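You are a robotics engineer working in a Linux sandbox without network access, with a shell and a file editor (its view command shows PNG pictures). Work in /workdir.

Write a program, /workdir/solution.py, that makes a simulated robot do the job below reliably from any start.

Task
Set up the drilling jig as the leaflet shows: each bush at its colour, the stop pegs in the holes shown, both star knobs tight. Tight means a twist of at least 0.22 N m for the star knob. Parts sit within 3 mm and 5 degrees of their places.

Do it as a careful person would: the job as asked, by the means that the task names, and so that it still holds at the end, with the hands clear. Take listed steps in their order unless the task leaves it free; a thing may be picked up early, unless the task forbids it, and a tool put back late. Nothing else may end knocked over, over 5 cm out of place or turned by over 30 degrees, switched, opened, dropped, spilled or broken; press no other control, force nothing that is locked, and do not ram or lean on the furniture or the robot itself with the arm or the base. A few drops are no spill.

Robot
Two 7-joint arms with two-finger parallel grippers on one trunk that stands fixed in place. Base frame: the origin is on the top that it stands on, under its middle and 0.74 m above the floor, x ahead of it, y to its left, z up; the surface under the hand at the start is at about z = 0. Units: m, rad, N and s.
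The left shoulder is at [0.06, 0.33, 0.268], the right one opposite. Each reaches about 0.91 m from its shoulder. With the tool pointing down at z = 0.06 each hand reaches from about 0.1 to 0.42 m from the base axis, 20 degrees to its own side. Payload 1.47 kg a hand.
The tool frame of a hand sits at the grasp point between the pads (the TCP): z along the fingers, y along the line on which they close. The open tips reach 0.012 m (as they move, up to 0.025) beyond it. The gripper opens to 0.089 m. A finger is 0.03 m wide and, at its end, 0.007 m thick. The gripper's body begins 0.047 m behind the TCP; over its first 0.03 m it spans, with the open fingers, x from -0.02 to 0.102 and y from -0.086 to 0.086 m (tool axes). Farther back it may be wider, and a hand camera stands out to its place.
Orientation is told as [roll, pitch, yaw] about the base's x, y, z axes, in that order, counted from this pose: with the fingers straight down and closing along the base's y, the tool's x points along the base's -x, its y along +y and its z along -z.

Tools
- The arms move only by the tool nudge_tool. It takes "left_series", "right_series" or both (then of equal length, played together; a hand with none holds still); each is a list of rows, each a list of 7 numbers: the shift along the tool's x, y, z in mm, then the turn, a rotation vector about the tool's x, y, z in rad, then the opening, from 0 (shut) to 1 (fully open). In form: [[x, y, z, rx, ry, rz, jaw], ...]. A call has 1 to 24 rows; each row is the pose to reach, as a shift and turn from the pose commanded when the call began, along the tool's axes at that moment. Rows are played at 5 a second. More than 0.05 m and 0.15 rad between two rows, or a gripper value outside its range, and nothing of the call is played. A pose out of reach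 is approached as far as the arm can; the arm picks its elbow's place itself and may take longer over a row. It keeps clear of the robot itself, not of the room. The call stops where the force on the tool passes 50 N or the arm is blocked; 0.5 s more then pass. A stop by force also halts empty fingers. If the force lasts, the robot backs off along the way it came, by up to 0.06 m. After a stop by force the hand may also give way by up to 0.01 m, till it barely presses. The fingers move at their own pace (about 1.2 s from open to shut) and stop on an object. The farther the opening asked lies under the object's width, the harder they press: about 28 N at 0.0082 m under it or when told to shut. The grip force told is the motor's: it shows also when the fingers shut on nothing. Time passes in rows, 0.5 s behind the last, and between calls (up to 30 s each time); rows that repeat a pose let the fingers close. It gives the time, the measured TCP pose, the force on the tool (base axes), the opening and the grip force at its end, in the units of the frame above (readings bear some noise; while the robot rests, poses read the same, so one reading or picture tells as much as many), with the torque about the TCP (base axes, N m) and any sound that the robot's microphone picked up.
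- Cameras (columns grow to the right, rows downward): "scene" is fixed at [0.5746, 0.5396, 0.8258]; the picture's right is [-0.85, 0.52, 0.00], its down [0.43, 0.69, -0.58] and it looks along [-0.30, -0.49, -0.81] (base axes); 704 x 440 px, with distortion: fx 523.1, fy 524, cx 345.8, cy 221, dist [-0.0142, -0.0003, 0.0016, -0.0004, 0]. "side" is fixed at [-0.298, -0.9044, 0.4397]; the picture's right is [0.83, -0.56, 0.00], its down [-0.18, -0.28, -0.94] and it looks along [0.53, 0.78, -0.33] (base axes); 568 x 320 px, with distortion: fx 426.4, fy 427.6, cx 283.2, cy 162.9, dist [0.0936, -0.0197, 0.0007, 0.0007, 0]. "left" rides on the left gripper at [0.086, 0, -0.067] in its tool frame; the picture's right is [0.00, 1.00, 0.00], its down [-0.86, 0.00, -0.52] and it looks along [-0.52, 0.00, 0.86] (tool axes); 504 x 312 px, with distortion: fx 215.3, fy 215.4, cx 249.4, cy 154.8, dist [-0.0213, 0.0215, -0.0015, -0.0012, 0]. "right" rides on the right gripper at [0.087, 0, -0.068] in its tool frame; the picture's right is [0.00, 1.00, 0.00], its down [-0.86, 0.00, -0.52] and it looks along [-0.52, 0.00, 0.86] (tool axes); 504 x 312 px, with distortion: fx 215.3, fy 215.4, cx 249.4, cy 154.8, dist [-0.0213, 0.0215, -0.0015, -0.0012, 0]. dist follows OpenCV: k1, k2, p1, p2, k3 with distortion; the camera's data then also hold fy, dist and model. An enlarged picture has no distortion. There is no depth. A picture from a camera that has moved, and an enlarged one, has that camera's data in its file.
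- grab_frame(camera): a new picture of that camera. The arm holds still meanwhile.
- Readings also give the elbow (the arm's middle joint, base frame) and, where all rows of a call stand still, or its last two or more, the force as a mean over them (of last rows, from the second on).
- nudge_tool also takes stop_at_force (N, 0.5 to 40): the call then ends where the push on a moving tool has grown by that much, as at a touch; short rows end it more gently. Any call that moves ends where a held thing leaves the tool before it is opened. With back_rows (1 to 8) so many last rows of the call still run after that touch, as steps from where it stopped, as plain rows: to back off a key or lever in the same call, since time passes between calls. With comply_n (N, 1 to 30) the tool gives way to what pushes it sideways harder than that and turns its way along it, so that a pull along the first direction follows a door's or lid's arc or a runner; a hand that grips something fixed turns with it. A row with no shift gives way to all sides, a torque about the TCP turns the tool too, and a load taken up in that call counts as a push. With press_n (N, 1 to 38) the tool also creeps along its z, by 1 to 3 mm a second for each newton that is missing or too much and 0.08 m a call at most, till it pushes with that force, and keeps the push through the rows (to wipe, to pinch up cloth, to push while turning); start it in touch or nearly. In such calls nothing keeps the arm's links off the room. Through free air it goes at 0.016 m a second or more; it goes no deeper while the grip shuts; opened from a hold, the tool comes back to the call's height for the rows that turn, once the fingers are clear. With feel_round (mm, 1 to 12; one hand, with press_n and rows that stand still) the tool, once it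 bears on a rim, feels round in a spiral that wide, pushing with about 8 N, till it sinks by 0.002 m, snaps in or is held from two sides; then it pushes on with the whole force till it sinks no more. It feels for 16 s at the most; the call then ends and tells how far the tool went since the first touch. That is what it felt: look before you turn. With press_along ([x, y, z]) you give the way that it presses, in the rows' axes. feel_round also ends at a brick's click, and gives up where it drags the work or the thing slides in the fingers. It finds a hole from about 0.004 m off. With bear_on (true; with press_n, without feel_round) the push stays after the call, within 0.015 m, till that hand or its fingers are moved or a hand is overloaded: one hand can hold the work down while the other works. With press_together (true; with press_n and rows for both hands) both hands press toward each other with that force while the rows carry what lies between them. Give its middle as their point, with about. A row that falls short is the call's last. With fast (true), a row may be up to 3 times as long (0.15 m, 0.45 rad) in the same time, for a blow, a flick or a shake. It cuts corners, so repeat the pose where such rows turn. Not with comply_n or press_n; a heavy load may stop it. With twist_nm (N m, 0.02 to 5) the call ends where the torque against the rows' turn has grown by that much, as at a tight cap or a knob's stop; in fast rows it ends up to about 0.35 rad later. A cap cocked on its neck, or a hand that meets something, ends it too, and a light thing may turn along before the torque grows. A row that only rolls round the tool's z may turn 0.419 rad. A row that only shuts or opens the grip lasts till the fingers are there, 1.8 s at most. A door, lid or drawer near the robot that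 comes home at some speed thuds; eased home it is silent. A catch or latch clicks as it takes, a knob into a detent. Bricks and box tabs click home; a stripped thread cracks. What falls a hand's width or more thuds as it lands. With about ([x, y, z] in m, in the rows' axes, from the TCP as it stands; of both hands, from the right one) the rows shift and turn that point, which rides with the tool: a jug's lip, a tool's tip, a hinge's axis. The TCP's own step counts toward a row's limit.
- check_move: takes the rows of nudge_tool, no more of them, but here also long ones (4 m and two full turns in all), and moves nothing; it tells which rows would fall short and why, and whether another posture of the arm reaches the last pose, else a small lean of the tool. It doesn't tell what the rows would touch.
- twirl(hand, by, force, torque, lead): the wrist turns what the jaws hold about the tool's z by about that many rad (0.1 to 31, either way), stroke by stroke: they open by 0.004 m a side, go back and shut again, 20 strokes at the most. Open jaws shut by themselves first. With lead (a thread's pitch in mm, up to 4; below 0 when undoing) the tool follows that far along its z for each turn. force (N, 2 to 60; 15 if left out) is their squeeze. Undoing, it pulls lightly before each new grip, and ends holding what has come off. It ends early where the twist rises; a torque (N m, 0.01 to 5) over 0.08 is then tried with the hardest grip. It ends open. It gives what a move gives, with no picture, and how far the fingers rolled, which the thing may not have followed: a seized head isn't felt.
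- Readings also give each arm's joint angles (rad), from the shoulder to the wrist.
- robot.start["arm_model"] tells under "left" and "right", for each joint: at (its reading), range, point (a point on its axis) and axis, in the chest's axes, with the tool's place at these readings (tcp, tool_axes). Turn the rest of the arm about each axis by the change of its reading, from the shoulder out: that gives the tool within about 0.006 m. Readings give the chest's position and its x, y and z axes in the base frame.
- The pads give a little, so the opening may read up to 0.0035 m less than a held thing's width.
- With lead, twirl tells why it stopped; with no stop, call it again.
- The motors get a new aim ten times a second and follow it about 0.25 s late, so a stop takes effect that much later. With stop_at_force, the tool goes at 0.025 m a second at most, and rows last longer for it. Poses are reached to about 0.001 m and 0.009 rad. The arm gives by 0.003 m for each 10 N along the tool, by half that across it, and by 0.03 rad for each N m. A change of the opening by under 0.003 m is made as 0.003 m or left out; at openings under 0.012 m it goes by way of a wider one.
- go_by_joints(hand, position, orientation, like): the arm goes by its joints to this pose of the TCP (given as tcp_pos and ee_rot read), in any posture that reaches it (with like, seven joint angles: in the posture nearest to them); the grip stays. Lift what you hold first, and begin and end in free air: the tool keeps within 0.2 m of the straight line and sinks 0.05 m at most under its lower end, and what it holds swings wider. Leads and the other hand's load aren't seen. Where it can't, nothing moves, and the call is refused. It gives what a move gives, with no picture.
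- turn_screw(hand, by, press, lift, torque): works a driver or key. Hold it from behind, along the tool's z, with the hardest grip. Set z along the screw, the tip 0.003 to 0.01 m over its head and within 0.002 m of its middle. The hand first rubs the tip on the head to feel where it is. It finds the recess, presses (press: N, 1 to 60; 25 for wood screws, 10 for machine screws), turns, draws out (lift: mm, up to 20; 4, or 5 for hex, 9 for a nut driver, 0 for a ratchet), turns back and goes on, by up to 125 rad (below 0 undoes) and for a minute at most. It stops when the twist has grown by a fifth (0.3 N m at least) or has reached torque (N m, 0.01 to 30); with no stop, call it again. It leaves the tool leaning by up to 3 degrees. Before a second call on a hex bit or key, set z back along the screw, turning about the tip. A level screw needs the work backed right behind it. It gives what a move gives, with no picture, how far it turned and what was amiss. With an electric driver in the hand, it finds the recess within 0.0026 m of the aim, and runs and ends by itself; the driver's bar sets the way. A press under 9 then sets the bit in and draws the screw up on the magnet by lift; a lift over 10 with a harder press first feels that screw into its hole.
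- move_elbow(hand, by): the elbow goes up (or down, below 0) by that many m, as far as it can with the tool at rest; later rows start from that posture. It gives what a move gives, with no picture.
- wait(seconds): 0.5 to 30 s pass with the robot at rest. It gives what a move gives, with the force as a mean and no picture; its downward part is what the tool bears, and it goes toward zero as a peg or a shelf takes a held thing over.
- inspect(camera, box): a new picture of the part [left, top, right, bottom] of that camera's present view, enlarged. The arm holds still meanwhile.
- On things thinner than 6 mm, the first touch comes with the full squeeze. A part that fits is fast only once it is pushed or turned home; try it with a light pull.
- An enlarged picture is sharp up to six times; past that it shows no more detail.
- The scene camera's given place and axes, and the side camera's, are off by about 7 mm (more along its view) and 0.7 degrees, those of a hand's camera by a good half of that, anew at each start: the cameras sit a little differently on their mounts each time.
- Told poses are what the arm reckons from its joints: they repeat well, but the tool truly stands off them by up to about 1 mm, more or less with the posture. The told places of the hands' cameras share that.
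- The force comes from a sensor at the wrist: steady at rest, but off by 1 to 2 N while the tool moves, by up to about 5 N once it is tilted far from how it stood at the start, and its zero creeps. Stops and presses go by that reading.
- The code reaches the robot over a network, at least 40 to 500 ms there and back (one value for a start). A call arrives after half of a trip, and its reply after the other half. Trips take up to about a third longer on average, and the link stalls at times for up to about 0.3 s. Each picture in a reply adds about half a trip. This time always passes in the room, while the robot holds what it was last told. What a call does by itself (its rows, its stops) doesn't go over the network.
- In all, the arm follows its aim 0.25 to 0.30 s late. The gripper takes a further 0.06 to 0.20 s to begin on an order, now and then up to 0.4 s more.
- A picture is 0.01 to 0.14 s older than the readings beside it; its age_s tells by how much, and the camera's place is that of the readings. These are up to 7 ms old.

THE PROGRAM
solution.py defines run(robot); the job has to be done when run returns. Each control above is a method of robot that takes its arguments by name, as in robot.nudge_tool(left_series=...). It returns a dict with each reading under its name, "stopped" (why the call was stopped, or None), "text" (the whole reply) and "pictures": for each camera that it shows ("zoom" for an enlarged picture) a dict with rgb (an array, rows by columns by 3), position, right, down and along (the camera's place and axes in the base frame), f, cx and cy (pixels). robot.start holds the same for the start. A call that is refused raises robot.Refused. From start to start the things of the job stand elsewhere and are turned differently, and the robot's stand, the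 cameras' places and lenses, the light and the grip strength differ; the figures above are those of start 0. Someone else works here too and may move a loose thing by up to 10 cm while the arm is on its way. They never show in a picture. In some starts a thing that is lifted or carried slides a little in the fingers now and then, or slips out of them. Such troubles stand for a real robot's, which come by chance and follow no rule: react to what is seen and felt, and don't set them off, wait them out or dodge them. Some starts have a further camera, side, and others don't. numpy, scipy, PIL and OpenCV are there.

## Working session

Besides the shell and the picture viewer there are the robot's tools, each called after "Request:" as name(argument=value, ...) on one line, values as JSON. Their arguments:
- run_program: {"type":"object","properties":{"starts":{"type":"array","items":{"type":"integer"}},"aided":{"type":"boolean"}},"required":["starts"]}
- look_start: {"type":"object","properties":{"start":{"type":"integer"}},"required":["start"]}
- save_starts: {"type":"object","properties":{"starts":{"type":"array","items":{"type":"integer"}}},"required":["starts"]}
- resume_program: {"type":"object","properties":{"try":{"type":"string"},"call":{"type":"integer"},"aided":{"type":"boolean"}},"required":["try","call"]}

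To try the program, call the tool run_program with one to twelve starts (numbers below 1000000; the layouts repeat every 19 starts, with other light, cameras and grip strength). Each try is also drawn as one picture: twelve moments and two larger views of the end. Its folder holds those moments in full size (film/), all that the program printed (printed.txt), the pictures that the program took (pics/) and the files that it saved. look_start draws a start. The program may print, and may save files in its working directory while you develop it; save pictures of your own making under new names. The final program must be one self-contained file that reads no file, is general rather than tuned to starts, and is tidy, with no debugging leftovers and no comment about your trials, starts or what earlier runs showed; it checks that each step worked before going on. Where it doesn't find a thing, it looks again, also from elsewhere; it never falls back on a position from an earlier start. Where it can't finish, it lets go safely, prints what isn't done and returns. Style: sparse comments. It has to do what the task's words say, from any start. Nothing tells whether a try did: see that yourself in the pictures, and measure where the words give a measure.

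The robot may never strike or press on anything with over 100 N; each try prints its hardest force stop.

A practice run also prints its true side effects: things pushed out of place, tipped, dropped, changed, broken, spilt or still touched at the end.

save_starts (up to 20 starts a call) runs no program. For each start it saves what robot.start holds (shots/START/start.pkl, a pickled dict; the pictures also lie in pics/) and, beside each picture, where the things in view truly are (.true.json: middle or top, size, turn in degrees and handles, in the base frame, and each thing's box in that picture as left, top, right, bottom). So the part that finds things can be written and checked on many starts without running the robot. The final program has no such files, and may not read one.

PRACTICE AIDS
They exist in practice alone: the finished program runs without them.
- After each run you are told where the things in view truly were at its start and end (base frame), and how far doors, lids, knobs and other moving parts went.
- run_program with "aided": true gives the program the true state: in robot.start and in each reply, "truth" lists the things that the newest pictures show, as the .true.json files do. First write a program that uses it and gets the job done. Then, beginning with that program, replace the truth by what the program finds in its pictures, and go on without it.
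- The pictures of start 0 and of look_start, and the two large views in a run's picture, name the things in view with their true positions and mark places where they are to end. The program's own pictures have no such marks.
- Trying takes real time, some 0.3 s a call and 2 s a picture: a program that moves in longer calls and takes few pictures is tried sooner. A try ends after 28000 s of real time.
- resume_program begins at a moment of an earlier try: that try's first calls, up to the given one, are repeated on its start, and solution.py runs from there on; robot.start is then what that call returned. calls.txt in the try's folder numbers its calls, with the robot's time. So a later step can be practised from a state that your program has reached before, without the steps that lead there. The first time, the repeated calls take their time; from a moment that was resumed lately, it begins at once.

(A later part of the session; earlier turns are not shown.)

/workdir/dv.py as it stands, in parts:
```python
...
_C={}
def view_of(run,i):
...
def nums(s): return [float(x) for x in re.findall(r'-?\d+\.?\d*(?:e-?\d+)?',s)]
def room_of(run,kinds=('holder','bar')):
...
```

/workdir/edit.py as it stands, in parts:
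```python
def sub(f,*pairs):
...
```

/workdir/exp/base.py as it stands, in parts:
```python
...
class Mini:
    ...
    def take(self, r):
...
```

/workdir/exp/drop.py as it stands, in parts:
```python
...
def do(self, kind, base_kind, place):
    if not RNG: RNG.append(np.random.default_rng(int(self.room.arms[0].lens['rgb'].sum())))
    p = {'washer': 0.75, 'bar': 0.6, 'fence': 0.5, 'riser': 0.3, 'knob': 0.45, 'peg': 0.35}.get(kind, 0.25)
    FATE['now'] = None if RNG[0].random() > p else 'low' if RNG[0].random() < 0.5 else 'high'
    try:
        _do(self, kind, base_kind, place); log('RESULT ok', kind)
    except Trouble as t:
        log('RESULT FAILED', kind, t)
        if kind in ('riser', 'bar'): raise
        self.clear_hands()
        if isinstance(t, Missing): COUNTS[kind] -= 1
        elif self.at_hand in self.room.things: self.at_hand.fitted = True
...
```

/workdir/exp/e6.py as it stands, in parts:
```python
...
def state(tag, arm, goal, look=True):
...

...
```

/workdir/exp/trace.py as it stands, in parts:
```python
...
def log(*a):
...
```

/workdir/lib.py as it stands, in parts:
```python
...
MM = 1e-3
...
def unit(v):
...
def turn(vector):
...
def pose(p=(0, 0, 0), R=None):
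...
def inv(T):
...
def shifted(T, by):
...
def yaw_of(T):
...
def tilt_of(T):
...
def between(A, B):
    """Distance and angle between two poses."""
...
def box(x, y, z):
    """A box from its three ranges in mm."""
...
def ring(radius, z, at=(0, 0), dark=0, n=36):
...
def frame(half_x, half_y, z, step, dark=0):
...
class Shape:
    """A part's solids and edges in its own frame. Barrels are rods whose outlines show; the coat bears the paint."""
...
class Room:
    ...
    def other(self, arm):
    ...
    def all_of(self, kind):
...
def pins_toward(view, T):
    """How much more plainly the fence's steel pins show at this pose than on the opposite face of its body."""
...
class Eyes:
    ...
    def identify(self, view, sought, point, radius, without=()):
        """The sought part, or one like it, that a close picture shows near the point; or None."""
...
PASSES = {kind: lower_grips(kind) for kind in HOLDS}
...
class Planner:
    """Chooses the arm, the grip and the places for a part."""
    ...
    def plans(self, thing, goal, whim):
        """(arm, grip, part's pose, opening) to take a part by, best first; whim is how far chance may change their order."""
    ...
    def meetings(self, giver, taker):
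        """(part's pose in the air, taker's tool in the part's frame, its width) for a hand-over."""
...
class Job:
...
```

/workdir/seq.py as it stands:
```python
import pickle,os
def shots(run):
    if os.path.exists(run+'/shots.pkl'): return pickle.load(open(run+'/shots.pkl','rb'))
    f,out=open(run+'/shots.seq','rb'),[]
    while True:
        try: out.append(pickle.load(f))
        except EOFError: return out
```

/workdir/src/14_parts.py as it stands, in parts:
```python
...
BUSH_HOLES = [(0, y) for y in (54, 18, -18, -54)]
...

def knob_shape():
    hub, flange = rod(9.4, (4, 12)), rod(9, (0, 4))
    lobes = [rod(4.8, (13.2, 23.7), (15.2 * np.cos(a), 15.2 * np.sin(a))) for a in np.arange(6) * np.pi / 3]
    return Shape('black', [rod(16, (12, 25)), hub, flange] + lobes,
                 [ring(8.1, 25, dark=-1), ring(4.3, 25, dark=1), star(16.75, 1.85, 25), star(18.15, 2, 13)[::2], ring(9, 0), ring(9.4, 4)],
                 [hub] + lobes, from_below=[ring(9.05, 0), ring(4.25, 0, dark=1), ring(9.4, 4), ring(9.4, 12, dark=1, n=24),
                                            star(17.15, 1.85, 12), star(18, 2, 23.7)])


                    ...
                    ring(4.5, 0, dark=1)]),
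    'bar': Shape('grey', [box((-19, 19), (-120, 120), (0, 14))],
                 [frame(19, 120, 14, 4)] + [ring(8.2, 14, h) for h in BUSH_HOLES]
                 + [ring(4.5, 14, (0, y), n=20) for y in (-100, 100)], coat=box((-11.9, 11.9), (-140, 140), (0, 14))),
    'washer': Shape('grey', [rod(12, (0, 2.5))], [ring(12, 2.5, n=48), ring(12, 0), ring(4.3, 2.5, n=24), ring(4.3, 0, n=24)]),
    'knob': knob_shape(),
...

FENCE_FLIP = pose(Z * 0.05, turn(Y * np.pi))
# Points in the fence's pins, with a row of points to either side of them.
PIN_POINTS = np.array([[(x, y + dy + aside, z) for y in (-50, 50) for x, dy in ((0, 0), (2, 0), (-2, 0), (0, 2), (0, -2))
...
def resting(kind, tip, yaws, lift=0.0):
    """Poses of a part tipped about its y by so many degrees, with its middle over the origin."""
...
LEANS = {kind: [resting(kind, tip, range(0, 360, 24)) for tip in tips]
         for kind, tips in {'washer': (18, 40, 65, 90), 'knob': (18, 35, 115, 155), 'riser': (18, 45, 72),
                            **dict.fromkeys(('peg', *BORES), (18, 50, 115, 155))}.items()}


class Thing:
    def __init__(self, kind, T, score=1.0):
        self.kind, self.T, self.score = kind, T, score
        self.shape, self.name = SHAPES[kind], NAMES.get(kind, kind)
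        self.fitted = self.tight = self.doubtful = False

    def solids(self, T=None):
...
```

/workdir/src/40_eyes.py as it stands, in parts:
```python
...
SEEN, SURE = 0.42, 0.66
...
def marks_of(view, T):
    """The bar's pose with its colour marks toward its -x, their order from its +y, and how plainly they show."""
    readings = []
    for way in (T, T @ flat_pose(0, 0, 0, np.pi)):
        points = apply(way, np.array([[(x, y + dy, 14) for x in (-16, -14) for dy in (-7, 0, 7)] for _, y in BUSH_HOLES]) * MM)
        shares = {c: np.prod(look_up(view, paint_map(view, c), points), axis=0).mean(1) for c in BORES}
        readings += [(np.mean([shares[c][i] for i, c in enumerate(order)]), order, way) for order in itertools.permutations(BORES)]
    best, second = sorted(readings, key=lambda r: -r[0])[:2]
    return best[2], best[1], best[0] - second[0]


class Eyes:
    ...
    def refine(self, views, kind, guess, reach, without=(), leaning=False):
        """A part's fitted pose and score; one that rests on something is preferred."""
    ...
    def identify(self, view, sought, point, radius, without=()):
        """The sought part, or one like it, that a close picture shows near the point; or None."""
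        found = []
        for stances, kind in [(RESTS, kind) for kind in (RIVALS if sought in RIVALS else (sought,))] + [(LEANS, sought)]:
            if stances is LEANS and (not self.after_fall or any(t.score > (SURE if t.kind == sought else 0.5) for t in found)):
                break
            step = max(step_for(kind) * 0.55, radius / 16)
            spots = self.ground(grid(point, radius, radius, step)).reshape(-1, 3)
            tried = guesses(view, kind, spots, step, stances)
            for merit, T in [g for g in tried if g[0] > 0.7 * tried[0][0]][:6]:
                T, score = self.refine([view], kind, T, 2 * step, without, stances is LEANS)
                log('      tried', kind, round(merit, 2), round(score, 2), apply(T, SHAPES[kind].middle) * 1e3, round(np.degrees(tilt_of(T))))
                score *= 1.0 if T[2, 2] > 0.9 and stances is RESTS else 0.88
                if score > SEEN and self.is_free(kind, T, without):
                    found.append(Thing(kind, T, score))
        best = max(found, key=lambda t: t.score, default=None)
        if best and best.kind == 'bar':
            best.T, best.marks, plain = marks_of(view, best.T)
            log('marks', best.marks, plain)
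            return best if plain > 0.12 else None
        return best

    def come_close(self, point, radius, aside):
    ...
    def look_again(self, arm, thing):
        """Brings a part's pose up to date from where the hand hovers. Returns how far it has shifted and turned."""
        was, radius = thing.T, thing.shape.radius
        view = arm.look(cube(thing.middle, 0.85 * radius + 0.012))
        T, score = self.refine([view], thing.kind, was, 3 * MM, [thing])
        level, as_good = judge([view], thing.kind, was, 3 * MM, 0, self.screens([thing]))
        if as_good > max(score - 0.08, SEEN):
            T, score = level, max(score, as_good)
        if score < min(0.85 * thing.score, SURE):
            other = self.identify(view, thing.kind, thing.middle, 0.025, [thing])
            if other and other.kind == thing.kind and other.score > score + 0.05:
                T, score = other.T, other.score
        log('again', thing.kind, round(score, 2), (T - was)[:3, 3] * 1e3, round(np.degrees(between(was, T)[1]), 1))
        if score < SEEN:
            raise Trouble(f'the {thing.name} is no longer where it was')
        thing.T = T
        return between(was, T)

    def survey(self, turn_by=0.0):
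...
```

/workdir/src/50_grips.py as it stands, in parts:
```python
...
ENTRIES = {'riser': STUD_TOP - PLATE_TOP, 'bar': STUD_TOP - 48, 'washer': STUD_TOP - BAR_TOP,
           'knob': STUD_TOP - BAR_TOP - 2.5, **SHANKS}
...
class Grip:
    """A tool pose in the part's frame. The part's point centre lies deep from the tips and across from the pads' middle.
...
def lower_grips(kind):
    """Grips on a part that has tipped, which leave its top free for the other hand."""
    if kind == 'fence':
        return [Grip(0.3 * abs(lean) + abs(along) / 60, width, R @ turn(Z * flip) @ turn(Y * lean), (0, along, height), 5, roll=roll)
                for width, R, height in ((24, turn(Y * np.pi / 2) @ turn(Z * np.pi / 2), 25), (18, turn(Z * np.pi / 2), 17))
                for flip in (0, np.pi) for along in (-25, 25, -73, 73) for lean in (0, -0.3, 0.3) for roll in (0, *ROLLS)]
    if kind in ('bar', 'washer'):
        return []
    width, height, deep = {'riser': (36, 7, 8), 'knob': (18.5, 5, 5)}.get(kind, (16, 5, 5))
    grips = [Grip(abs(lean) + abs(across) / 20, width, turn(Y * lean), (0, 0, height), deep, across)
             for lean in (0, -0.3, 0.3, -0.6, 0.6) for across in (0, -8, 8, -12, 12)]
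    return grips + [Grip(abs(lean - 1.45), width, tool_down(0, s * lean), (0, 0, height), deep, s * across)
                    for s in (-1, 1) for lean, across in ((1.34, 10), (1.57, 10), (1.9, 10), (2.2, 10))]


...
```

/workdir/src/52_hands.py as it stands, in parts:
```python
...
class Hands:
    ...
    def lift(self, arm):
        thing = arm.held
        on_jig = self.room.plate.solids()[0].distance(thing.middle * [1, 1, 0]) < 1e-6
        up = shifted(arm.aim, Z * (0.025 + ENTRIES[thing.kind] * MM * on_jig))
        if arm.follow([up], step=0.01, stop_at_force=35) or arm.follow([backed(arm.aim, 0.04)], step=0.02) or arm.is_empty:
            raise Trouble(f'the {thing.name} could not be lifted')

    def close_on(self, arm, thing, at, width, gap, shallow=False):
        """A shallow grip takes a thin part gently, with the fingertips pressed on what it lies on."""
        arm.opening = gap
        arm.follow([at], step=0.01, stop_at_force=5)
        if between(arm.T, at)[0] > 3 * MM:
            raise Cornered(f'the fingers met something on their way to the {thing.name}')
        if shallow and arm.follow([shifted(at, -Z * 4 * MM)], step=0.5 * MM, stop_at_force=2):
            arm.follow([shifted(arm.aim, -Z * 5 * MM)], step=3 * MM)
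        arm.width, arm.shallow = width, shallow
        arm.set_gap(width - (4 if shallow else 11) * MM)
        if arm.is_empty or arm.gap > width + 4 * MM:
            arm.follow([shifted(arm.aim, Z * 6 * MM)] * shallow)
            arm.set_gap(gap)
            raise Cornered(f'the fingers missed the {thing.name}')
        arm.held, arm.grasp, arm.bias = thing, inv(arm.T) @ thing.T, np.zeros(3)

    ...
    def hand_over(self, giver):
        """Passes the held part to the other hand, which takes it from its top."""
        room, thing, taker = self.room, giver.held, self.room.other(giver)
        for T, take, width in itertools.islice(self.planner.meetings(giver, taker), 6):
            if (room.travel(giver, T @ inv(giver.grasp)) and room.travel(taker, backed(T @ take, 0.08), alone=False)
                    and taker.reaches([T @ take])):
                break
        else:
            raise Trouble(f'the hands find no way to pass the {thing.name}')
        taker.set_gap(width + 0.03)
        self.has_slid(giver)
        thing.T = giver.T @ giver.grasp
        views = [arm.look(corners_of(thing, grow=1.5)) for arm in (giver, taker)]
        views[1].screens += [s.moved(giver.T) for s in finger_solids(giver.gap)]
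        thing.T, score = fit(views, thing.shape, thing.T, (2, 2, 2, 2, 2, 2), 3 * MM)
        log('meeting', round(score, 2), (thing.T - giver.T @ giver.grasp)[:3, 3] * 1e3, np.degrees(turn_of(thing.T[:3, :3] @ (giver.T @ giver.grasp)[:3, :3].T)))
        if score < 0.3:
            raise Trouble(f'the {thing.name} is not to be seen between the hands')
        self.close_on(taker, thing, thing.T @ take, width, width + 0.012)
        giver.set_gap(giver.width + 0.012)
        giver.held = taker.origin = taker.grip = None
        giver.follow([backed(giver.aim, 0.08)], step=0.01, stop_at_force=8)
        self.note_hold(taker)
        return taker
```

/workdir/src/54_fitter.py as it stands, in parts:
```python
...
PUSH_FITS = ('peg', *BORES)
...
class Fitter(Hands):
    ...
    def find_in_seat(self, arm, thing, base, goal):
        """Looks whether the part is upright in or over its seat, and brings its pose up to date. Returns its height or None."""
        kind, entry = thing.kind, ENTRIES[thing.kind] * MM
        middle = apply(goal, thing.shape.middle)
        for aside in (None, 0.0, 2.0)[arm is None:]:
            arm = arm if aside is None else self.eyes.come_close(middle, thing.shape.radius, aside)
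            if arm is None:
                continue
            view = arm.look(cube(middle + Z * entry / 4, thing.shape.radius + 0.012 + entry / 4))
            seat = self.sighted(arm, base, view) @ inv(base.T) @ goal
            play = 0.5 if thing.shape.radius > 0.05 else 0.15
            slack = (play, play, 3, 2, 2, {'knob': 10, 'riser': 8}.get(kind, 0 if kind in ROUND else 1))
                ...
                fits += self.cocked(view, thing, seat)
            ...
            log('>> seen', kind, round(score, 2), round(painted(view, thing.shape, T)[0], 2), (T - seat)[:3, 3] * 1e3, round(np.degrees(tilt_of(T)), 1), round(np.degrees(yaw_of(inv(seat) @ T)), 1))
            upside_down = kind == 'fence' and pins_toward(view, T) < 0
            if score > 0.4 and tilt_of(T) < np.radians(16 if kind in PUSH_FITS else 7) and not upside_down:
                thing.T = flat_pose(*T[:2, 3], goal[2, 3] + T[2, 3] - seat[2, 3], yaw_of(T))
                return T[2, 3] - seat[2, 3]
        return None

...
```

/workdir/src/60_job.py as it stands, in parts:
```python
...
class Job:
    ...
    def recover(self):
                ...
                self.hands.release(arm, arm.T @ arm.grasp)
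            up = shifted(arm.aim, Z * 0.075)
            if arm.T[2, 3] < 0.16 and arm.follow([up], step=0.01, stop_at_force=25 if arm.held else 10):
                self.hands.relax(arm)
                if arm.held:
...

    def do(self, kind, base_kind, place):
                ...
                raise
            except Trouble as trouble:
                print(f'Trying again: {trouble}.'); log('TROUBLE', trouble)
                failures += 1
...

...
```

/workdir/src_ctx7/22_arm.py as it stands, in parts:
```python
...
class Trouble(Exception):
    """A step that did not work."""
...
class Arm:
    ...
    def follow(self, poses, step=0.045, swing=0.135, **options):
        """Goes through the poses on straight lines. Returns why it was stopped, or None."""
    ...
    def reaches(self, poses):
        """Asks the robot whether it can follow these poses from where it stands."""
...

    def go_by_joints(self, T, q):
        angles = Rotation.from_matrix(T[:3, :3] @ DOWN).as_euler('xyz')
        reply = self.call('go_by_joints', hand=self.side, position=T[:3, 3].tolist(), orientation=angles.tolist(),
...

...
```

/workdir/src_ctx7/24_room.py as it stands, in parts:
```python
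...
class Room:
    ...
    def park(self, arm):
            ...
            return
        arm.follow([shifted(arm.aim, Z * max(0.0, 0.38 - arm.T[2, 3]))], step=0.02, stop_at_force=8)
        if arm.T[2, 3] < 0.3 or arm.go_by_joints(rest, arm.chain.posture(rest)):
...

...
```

```bash
cd /workdir && cp -r src src_ctx8 && cat edit.py && cat > ed.py <<'EOF'
from edit import sub
# --- numpy bool
sub('src/52_hands.py', """            arm.follow([shifted(arm.aim, Z * 6 * MM)] * shallow)
""", """            if shallow:
                arm.follow([shifted(arm.aim, Z * 6 * MM)])
""")
# --- ways up
sub('src/22_arm.py', """    def go_by_joints(self, T, q):
""", """    def raised(self, by):
        \"\"\"A higher pose within reach: straight up or, near the arm's own base, back along the tool or outward.\"\"\"
        ways = Z, -self.aim[:3, 2], Z + unit((self.aim[:3, 3] - self.base) * [1, 1, 0])
        poses = [shifted(self.aim, way * by / way[2]) for way in ways if way[2] > 0.4]
        return next((T for T in poses if self.reaches([T])), poses[0])

    def go_by_joints(self, T, q):
""")
sub('src/52_hands.py', "up = shifted(arm.aim, Z * (0.025 + ENTRIES[thing.kind] * MM * on_jig))", "up = arm.raised(0.025 + ENTRIES[thing.kind] * MM * on_jig)")
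sub('src/24_room.py', "arm.follow([shifted(arm.aim, Z * max(0.0, 0.38 - arm.T[2, 3]))], step=0.02, stop_at_force=8)", "arm.follow([arm.raised(max(0.0, 0.38 - arm.T[2, 3]))], step=0.02, stop_at_force=8)")
sub('src/60_job.py', """            up = shifted(arm.aim, Z * 0.075)
            if arm.T[2, 3] < 0.16 and arm.follow([up], step=0.01, stop_at_force=25 if arm.held else 10):
""", """            if arm.T[2, 3] > 0.16:
                continue
            up = arm.raised(0.075)
            if arm.follow([up], step=0.01, stop_at_force=25 if arm.held else 10):
""")
sub('src/60_job.py', "            except Trouble as trouble:\n                print(f'Trying again", "            except Exception as trouble:\n                print(f'Trying again")
sub('src/60_job.py', "        except Trouble as trouble:\n            print(f'Stopped", "        except Exception as trouble:\n            print(f'Stopped")
# --- the bar upside down
sub('src/14_parts.py', """def knob_shape():
""", """def bar_shape():
    top, underside = ([frame(19, 120, z, 4)] + [ring(8.2, z, hole) for hole in BUSH_HOLES]
                      + [ring(4.5, z, (0, y), n=20) for y in (-100, 100)] for z in (14, 0))
    return Shape('grey', [box((-19, 19), (-120, 120), (0, 14))], top, coat=box((-11.9, 11.9), (-140, 140), (0, 14)),
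                 from_below=underside)


def knob_shape():
""")
sub('src/14_parts.py', """    'bar': Shape('grey', [box((-19, 19), (-120, 120), (0, 14))],
                 [frame(19, 120, 14, 4)] + [ring(8.2, 14, h) for h in BUSH_HOLES]
                 + [ring(4.5, 14, (0, y), n=20) for y in (-100, 100)], coat=box((-11.9, 11.9), (-140, 140), (0, 14))),
""", """    'bar': bar_shape(),
""")
sub('src/14_parts.py', "FENCE_FLIP = pose(Z * 0.05, turn(Y * np.pi))\n", "FENCE_FLIP, BAR_FLIP = (pose(Z * z, turn(Y * np.pi)) for z in (0.05, 0.014))\n")
sub('src/14_parts.py', """(18, 50, 115, 155))}.items()}
""", """(18, 50, 115, 155))}.items()}
LEANS['bar'] = [resting('bar', 0, range(0, 180, 3), lift) for lift in (10, 25)]
""")
sub('src/14_parts.py', "self.fitted = self.tight = self.doubtful = False", "self.fitted = self.tight = self.doubtful = False\n        self.marks = None")
sub('src/40_eyes.py', """    \"\"\"The bar's pose with its colour marks toward its -x, their order from its +y, and how plainly they show.\"\"\"
""", """    \"\"\"The bar's pose with its colour marks toward its -x, and their order from its +y: None if unclear, () if blank.\"\"\"
""")
sub('src/40_eyes.py', "    return best[2], best[1], best[0] - second[0]\n", """    log('marks', best[1], round(best[0], 2), round(best[0] - second[0], 2))
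    if best[0] - second[0] > 0.12:
        return best[2], best[1]
    return T, () if best[0] < 0.03 else None
""")
sub('src/40_eyes.py', """            if stances is LEANS and (not self.after_fall or any(t.score > (SURE if t.kind == sought else 0.5) for t in found)):
""", """            enough = 0.8 if sought == 'bar' else SURE
            if stances is LEANS and (not self.after_fall or any(t.score > (enough if t.kind == sought else 0.5) for t in found)):
""")
sub('src/40_eyes.py', """        if best and best.kind == 'bar':
            best.T, best.marks, plain = marks_of(view, best.T)
            log('marks', best.marks, plain)
            return best if plain > 0.12 else None
        return best
""", """        return self.oriented(view, best, without) if best and sought == 'bar' else best

    def oriented(self, view, bar, without):
        \"\"\"The bar with its ends and faces told apart, or None. Its holes also fit when they are one out of step.\"\"\"
        for y in (-0.036, 0.036):
            T, score = self.refine([view], 'bar', bar.T @ pose(Y * y), 3 * MM, without, tilt_of(bar.T) > 0.01)
            if score > bar.score + 0.1:
                bar = Thing('bar', T, score)
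                break
        bar.T, bar.marks = marks_of(view, bar.T)
        if bar.marks == () and self.after_fall and bar.score > 0.6:
            return Thing('bar', bar.T @ BAR_FLIP, bar.score)
        return bar if bar.marks else None
""")
sub('src/40_eyes.py', """            raise Trouble(f'the {thing.name} is no longer where it was')
        thing.T = T
        return between(was, T)
""", """            raise Trouble(f'the {thing.name} is no longer where it was')
        thing.T = marks_of(view, T)[0] if thing.kind == 'bar' else T
        return between(was, thing.T)
""")
sub('src/50_grips.py', """    if kind in ('bar', 'washer'):
        return []
    width, height, deep =""", """    if kind == 'bar':
        return [Grip(abs(lean) + abs(along) / 60 - deep / 20, 38, turn(Z * yaw) @ turn(Y * lean), (0, along, 7), deep)
                for yaw in (np.pi / 2, -np.pi / 2) for along in (-25, 25, -50, 50)
                for lean, deep in ((0, 6), (0, 4), (-0.2, 2.5), (0.2, 2.5), (-0.45, -1), (0.45, -1))]
    if kind == 'washer':
        return []
    width, height, deep =""")
sub('src/52_hands.py', """        self.close_on(taker, thing, thing.T @ take, width, width + 0.012)
""", """        at = thing.T @ take
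        if thing.kind == 'bar':
            thing.T = marks_of(views[1], thing.T)[0]
        self.close_on(taker, thing, at, width, width + 0.012)
""")
sub('src/54_fitter.py', """            upside_down = kind == 'fence' and pins_toward(view, T) < 0
            if score > 0.4 and tilt_of(T) < np.radians(16 if kind in PUSH_FITS else 7) and not upside_down:
""", """            upside_down = kind == 'fence' and pins_toward(view, T) < 0
            end_for_end = kind == 'bar' and between(T, marks_of(view, T)[0])[1] > 1
            if score > 0.4 and tilt_of(T) < np.radians(16 if kind in PUSH_FITS else 7) and not (upside_down or end_for_end):
""")
EOF
python3 ed.py && ./mk exp/trace.py && cat t31.py && cat t35.py
```

```text
def sub(f,*pairs):
    s=open(f).read()
    for a,b in zip(pairs[::2],pairs[1::2]):
        assert s.count(a)==1,(f,a,s.count(a))
        s=s.replace(a,b)
    open(f,'w').write(s)
2329 solution.py
from dv import *
import dv
for run in sys.argv[1:]:
    room,E=room_of(run); view_of(run,0); S=dv._C[run]; out=[]
    stock=[int(l.split()[3]) for l in open(f'runs/{run}/log.txt').read().split('STOCK')[0].split('\n') if 'picture' in l][-1]
    for i,s in enumerate(S):
        if not s['tag'].endswith('examine') or s['data']['f']/215.3<2.2 or (i>stock and run!='021_start147'): continue
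        v=view_of(run,i); p=v.on_level(np.array([v.width/2,v.height/2]),0.015)
        t=E.identify(v,'washer',p,0.022)
        if t:
            c=[(np.linalg.norm(apply(t.T,[0,0,TNAMES[x['name']][1]*MM])-x['centre']),x['tilt']) for x in v.truth if TNAMES.get(x['name'],(0,))[0]==t.kind]
            d,tl=min(c,default=(9,0)); out.append(f"{i}:{t.kind} {t.score:.2f}"+(f' t{np.degrees(tilt_of(t.T)):.0f}' if tilt_of(t.T)>0.1 else '')+(f' BAD({d*1e3:.0f})' if d>0.003 or abs(tl-np.degrees(tilt_of(t.T)))>10 else ''))
    print(run,' | '.join(out),flush=True)
from dv import *
import time,collections
G={'fence':(32,0,5),'riser':(10,100,18),'bar':(10,0,48),'washer':(10,100,62),'knob':(10,100,64.5),'peg':(-42,80,4),**dict.fromkeys(BORES,(10,54,48.5))}
rng=np.random.default_rng(int(sys.argv[1])); stat=collections.defaultdict(lambda:[0,0,0.]); t00=time.time()
runs=['021_start%d'%s for s in (133,136,139,140,141,142,143,145,147,150)]
cases=[('peg',2),('peg',1),('blue',2),('blue',1),('blue',0),('knob',0),('knob',1),('knob',2),('riser',0),('riser',1),('washer',1),('fence',0),('fence',1)]
while time.time()-t00<float(sys.argv[2]):
  run=rng.choice(runs); room,E=room_of(run,None); P=Planner(room)
  for kind,st in cases:
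    sol=room.solids()[1:]
    while True:
        T=flat_pose(rng.uniform(.1,.6),room.plate.T[1,3]+rng.uniform(-.4,.4),0,rng.uniform(0,6.3))@RESTS[kind][st][0]
        th=Thing(kind,T); pts=np.vstack([s.surface(0.004) for s in th.solids()]); c=clearance(pts,sol)
        if 0<c<0.004 and (T[0,3]<room.leaflet[0,3]+0.02 or abs(T[1,3]-room.leaflet[1,3])>0.21) and min(np.linalg.norm(T[:2,3]-a.base[:2]) for a in room.arms)>0.11: break
    room.things.append(th); goal=room.plate.T@pose(np.array(G[kind])*MM); t=time.time(); pp=P.plans(th,goal,0); dt=time.time()-t
    s=stat[kind,st]; s[0]+=1; s[1]+=not pp; s[2]=max(s[2],dt)
    if not pp:
        near=[('leaflet',room.card()),('pole',POLE),('base',room.bases),('fix',room.fixtures())]+[(t.kind,t.solids()) for t in room.things[:-1]]
        print('none',run[-3:],kind,st,(th.middle*1e3).round(),round(np.degrees(yaw_of(level_axes(T)))),[(n,round(clearance(pts,x)*1e3)) for n,x in near if clearance(pts,x)<0.025],flush=True)
    room.things.pop()
for k,s in stat.items(): print(k,s[0],'none',s[1],'tmax %.1f'%s[2])
```

```bash
cd /workdir && cat > t44.py <<'EOF'
from dv import *
import dv,time
for run,idx in (('025_start191',[82,83,85,94,95,96]),('025_start207',[70,71,73,82,83,93]),('025_start199',None),('025_start192',None)):
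    room,E=room_of(run,None); view_of(run,0); S=dv._C[run]
    L=open(f'runs/{run}/log.txt').read().split('\n')
    if idx is None:
        on=False; idx=[]
        for l in L:
            if l.startswith('STEP'): on=l.startswith('STEP bar') and not l.endswith(' 0')
            if on and 'picture' in l and 'examine' in l: idx.append(int(l.split()[3]))
    room.things=[t for t in room.things if t.kind not in ('bar','fence','riser')]; E.after_fall=True
    for i in idx:
        v=view_of(run,i); tr=[x for x in v.truth if x['name']=='guide bar']
        k=[n for n,l in enumerate(L) if f'picture {i} ' in l][0]; n=nums(L[k+1].split('bar')[1]); p=np.array(n[2:5])*MM
        t0=time.time(); t=E.identify(v,'bar',p,0.032)
        print(run,i,'none' if t is None else (round(t.score,2),t.middle*1e3,round(np.degrees(tilt_of(t.T)),1),round(np.degrees(yaw_of(t.T)))),'truth',[(np.array(x['centre'])*1e3,x['tilt'],x['yaw']) for x in tr],round(time.time()-t0,1))
        if t and i==idx[0]:
            room.things.append(t); P=Planner(room); lib.log=print; t0=time.time(); pp=P.plans(t,room.plate.T@pose((.01,0,.048)),0); print(time.time()-t0); lib.log=lambda *a:None; room.things.pop()
EOF
python3 t44.py
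```

```text
025_start191 82 (0.88, array([400.39, 181.58,   7.  ]), 180.0, -178) truth [] 0.5
plans bar 22 4.06 l g0.53 lean3.14 gap52 r0.353 tw-1.3 | 4.12 l g0.53 lean3.14 gap52 r0.353 tw1.9 | 4.16 l g0.63 lean3.14 gap52 r0.353 tw-1.3
0.40017127990722656
025_start191 83 (0.77, array([402.1 , 178.28,  14.32]), 180.0, -178) truth [] 0.8
025_start191 85 (0.88, array([399.72, 182.23,   7.  ]), 180.0, 2) truth [] 0.6
025_start191 94 (0.89, array([400.43, 182.02,   7.  ]), 180.0, -178) truth [] 0.5
025_start191 95 (0.89, array([400.6 , 181.83,   7.  ]), 180.0, 2) truth [] 0.6
025_start191 96 (0.65, array([401.61, 147.16,   7.  ]), 180.0, 2) truth [] 0.8
025_start207 70 (0.77, array([455.08, 297.51,  24.14]), 172.2, -163) truth [(array([455., 299.,  24.]), 172, -73.0)] 0.6
plans bar 60 3.91 l g0.22 lean3.14 gap52 r0.408 tw-1.1 | 3.93 l g0.22 lean3.14 gap52 r0.390 tw-1.2 | 3.99 l g0.12 lean3.14 gap52 r0.408 tw-1.1
0.734032154083252
025_start207 71 (0.75, array([456.02, 296.52,  26.92]), 173.5, -163) truth [(array([455., 299.,  24.]), 172, -73.0)] 0.6
025_start207 73 (0.77, array([454.  , 298.55,  24.96]), 171.4, -163) truth [(array([455., 299.,  24.]), 172, -73.0)] 0.6
025_start207 82 (0.77, array([454.94, 297.6 ,  24.26]), 172.0, -163) truth [(array([455., 299.,  24.]), 172, -73.0)] 0.6
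025_start207 83 (0.76, array([455.64, 297.3 ,  25.47]), 172.9, -163) truth [(array([455., 299.,  24.]), 172, -73.0)] 0.6
025_start207 93 (0.77, array([454.97, 298.15,  24.86]), 171.4, -163) truth [(array([455., 299.,  24.]), 172, -73.0)] 0.6
025_start199 127 (0.73, array([254.05, 355.02,  20.63]), 9.1, 38) truth [(array([252., 355.,  19.]), 6, -51.0)] 0.6
plans bar 23 1.43 l g0.86 lean0.15 gap46 r0.186 tw-1.2 | 1.71 l g0.86 lean0.15 gap46 r0.186 tw2.0 | 1.83 l g1.26 lean0.15 gap46 r0.186 tw-1.2
0.8923821449279785
025_start199 129 (0.73, array([254.09, 355.3 ,  20.14]), 8.3, 38) truth [(array([252., 355.,  19.]), 6, -51.0)] 0.6
025_start199 130 (0.73, array([252.77, 356.  ,  20.38]), 9.0, 38) truth [(array([252., 355.,  19.]), 6, -51.0)] 0.5
025_start192 89 (0.86, array([480.64, 119.7 ,  27.  ]), 0.0, 12) truth [(array([480., 120.,  27.]), 0, -78.0)] 0.4
plans bar 32 0.47 l g0.00 lean0.00 gap52 r0.470 tw-0.9 | 0.53 r g0.00 lean0.00 gap52 r0.616 tw1.0 | 0.75 l g0.40 lean0.00 gap52 r0.470 tw-0.9
0.42165327072143555
```

```bash
cd /workdir && cat > t45.py <<'EOF'
from dv import *
import time
room,E=room_of('025_start191',None); P=Planner(room)
bar=room.all_of('bar')[0]
for gi,giver in enumerate(room.arms):
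  for grip in PASSES['bar'][:24]:
    taker=room.other(giver); giver.held=bar; giver.grasp=inv(grip.T); giver.state[giver.side+'_finger_gap']=0.037
    t=time.time(); m=list(itertools.islice(P.meetings(giver,taker),3))
    print(giver.side,round(grip.cost,2),grip.T[:3,3]*1e3,len(m),[(T[:3,3],T[:3,1],take[:3,3]*1e3) for T,take,w in m[:1]],round(time.time()-t,1))
  giver.held=None
EOF
python3 t45.py | cut -c1-200
```

```text
left 0.12 [  0.   -25.   -11.18] 3 [(array([0.3, 0. , 0.3]), array([ 0.,  0., -1.]), array([ 0.  , 25.  , 25.18]))] 0.1
left 0.22 [  0.   -25.   -13.18] 3 [(array([0.3, 0. , 0.3]), array([ 0.,  0., -1.]), array([ 0.  , 25.  , 25.18]))] 0.1
left 0.49 [  0.   -20.69 -14.25] 3 [(array([0.3, 0. , 0.3]), array([-0. ,  0.1,  1. ]), array([ 0.  , 25.  , 25.18]))] 0.1
left 0.49 [ -0.   -29.31 -14.25] 3 [(array([0.3, 0. , 0.3]), array([ 0. , -0.1, -1. ]), array([ 0.  , 25.  , 25.18]))] 0.1
left 0.92 [  0.   -14.05 -15.68] 3 [(array([0.3, 0. , 0.3]), array([-0.  ,  0.22,  0.97]), array([ 0.  , 25.  , 25.18]))] 0.1
left 0.92 [ -0.   -35.95 -15.68] 3 [(array([0.3, 0. , 0.3]), array([ 0.  , -0.22, -0.97]), array([ 0.  , 25.  , 25.18]))] 0.1
left 0.12 [  0.    25.   -11.18] 3 [(array([0.3, 0. , 0.3]), array([ 0.,  0., -1.]), array([  0.  , -25.  ,  25.18]))] 0.1
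left 0.22 [  0.    25.   -13.18] 3 [(array([0.3, 0. , 0.3]), array([ 0.,  0., -1.]), array([  0.  , -25.  ,  25.18]))] 0.1
left 0.49 [  0.    29.31 -14.25] 3 [(array([0.3, 0. , 0.3]), array([-0. ,  0.1,  1. ]), array([  0.  , -25.  ,  25.18]))] 0.1
left 0.49 [ -0.    20.69 -14.25] 3 [(array([0.3, 0. , 0.3]), array([ 0. , -0.1, -1. ]), array([  0.  , -25.  ,  25.18]))] 0.1
left 0.92 [  0.    35.95 -15.68] 3 [(array([0.3, 0. , 0.3]), array([-0.  ,  0.22,  0.97]), array([  0.  , -25.  ,  25.18]))] 0.1
left 0.92 [ -0.    14.05 -15.68] 3 [(array([0.3, 0. , 0.3]), array([ 0.  , -0.22, -0.97]), array([  0.  , -25.  ,  25.18]))] 0.1
left 0.53 [  0.   -50.   -11.18] 3 [(array([0.3, 0. , 0.3]), array([ 0.,  0., -1.]), array([ 0.  ,  0.  , 25.18]))] 0.1
left 0.63 [  0.   -50.   -13.18] 3 [(array([0.3, 0. , 0.3]), array([ 0.,  0., -1.]), array([ 0.  ,  0.  , 25.18]))] 0.1
left 0.91 [  0.   -45.69 -14.25] 3 [(array([0.3, 0. , 0.3]), array([-0. ,  0.1,  1. ]), array([ 0.  ,  0.  , 25.18]))] 0.1
left 0.91 [ -0.   -54.31 -14.25] 3 [(array([0.3, 0. , 0.3]), array([ 0. , -0.1, -1. ]), array([ 0.  ,  0.  , 25.18]))] 0.1
left 1.33 [  0.   -39.05 -15.68] 3 [(array([0.3, 0. , 0.3]), array([-0.  ,  0.22,  0.97]), array([ 0.  ,  0.  , 25.18]))] 0.1
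left 1.33 [ -0.   -60.95 -15.68] 3 [(array([0.3, 0. , 0.3]), array([ 0.  , -0.22, -0.97]), array([ 0.  ,  0.  , 25.18]))] 0.1
left 0.53 [  0.    50.   -11.18] 3 [(array([0.3, 0. , 0.3]), array([ 0.,  0., -1.]), array([ 0.  ,  0.  , 25.18]))] 0.1
left 0.63 [  0.    50.   -13.18] 3 [(array([0.3, 0. , 0.3]), array([ 0.,  0., -1.]), array([ 0.  ,  0.  , 25.18]))] 0.1
left 0.91 [  0.    54.31 -14.25] 3 [(array([0.3, 0. , 0.3]), array([-0. ,  0.1,  1. ]), array([ 0.  ,  0.  , 25.18]))] 0.1
left 0.91 [ -0.    45.69 -14.25] 3 [(array([0.3, 0. , 0.3]), array([ 0. , -0.1, -1. ]), array([ 0.  ,  0.  , 25.18]))] 0.1
left 1.33 [  0.    60.95 -15.68] 3 [(array([0.3, 0. , 0.3]), array([-0.  ,  0.22,  0.97]), array([ 0.  ,  0.  , 25.18]))] 0.1
left 1.33 [ -0.    39.05 -15.68] 3 [(array([0.3, 0. , 0.3]), array([ 0.  , -0.22, -0.97]), array([ 0.  ,  0.  , 25.18]))] 0.1
right 0.12 [  0.   -25.   -11.18] 3 [(array([0.3, 0. , 0.3]), array([-0., -0., -1.]), array([ 0.  , 25.  , 25.18]))] 0.1
right 0.22 [  0.   -25.   -13.18] 3 [(array([0.3, 0. , 0.3]), array([-0., -0., -1.]), array([ 0.  , 25.  , 25.18]))] 0.1
right 0.49 [  0.   -20.69 -14.25] 3 [(array([0.3, 0. , 0.3]), array([ 0. , -0.1,  1. ]), array([ 0.  , 25.  , 25.18]))] 0.1
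right 0.49 [ -0.   -29.31 -14.25] 3 [(array([0.3, 0. , 0.3]), array([-0. ,  0.1, -1. ]), array([ 0.  , 25.  , 25.18]))] 0.1
right 0.92 [  0.   -14.05 -15.68] 3 [(array([0.3, 0. , 0.3]), array([ 0.  , -0.22,  0.97]), array([ 0.  , 25.  , 25.18]))] 0.1
right 0.92 [ -0.   -35.95 -15.68] 3 [(array([0.3, 0. , 0.3]), array([-0.  ,  0.22, -0.97]), array([ 0.  , 25.  , 25.18]))] 0.1
right 0.12 [  0.    25.   -11.18] 3 [(array([0.3, 0. , 0.3]), array([-0., -0., -1.]), array([  0.  , -25.  ,  25.18]))] 0.1
right 0.22 [  0.    25.   -13.18] 3 [(array([0.3, 0. , 0.3]), array([-0., -0., -1.]), array([  0.  , -25.  ,  25.18]))] 0.1
right 0.49 [  0.    29.31 -14.25] 3 [(array([0.3, 0. , 0.3]), array([ 0. , -0.1,  1. ]), array([  0.  , -25.  ,  25.18]))] 0.1
right 0.49 [ -0.    20.69 -14.25] 3 [(array([0.3, 0. , 0.3]), array([-0. ,  0.1, -1. ]), array([  0.  , -25.  ,  25.18]))] 0.1
right 0.92 [  0.    35.95 -15.68] 3 [(array([0.3, 0. , 0.3]), array([ 0.  , -0.22,  0.97]), array([  0.  , -25.  ,  25.18]))] 0.1
right 0.92 [ -0.    14.05 -15.68] 3 [(array([0.3, 0. , 0.3]), array([-0.  ,  0.22, -0.97]), array([  0.  , -25.  ,  25.18]))] 0.1
right 0.53 [  0.   -50.   -11.18] 3 [(array([0.3, 0. , 0.3]), array([-0., -0., -1.]), array([ 0.  ,  0.  , 25.18]))] 0.1
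right 0.63 [  0.   -50.   -13.18] 3 [(array([0.3, 0. , 0.3]), array([-0., -0., -1.]), array([ 0.  ,  0.  , 25.18]))] 0.1
right 0.91 [  0.   -45.69 -14.25] 3 [(array([0.3, 0. , 0.3]), array([ 0. , -0.1,  1. ]), array([ 0.  ,  0.  , 25.18]))] 0.1
right 0.91 [ -0.   -54.31 -14.25] 3 [(array([0.3, 0. , 0.3]), array([-0. ,  0.1, -1. ]), array([ 0.  ,  0.  , 25.18]))] 0.1
right 1.33 [  0.   -39.05 -15.68] 3 [(array([0.3, 0. , 0.3]), array([ 0.  , -0.22,  0.97]), array([ 0.  ,  0.  , 25.18]))] 0.1
right 1.33 [ -0.   -60.95 -15.68] 3 [(array([0.3, 0. , 0.3]), array([-0.  ,  0.22, -0.97]), array([ 0.  ,  0.  , 25.18]))] 0.1
right 0.53 [  0.    50.   -11.18] 3 [(array([0.3, 0. , 0.3]), array([-0., -0., -1.]), array([ 0.  ,  0.  , 25.18]))] 0.1
right 0.63 [  0.    50.   -13.18] 3 [(array([0.3, 0. , 0.3]), array([-0., -0., -1.]), array([ 0.  ,  0.  , 25.18]))] 0.1
right 0.91 [  0.    54.31 -14.25] 3 [(array([0.3, 0. , 0.3]), array([ 0. , -0.1,  1. ]), array([ 0.  ,  0.  , 25.18]))] 0.1
right 0.91 [ -0.    45.69 -14.25] 3 [(array([0.3, 0. , 0.3]), array([-0. ,  0.1, -1. ]), array([ 0.  ,  0.  , 25.18]))] 0.1
right 1.33 [  0.    60.95 -15.68] 3 [(array([0.3, 0. , 0.3]), array([ 0.  , -0.22,  0.97]), array([ 0.  ,  0.  , 25.18]))] 0.1
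right 1.33 [ -0.    39.05 -15.68] 3 [(array([0.3, 0. , 0.3]), array([-0.  ,  0.22, -0.97]), array([ 0.  ,  0.  , 25.18]))] 0.1
```

```bash
cd /workdir && sed -i "s/'bar': 0.6,/'bar': 1.0,/" exp/drop.py && cat >> exp/trace.py <<'EOF'
_recover = Job.recover
def recover(self):
    import sys, traceback
    if not isinstance(sys.exc_info()[1], Trouble): log('EXCEPTION', traceback.format_exc())
    _recover(self)
Job.recover = recover
EOF
./mk exp/trace.py exp/drop.py
```

```text
2397 solution.py
```

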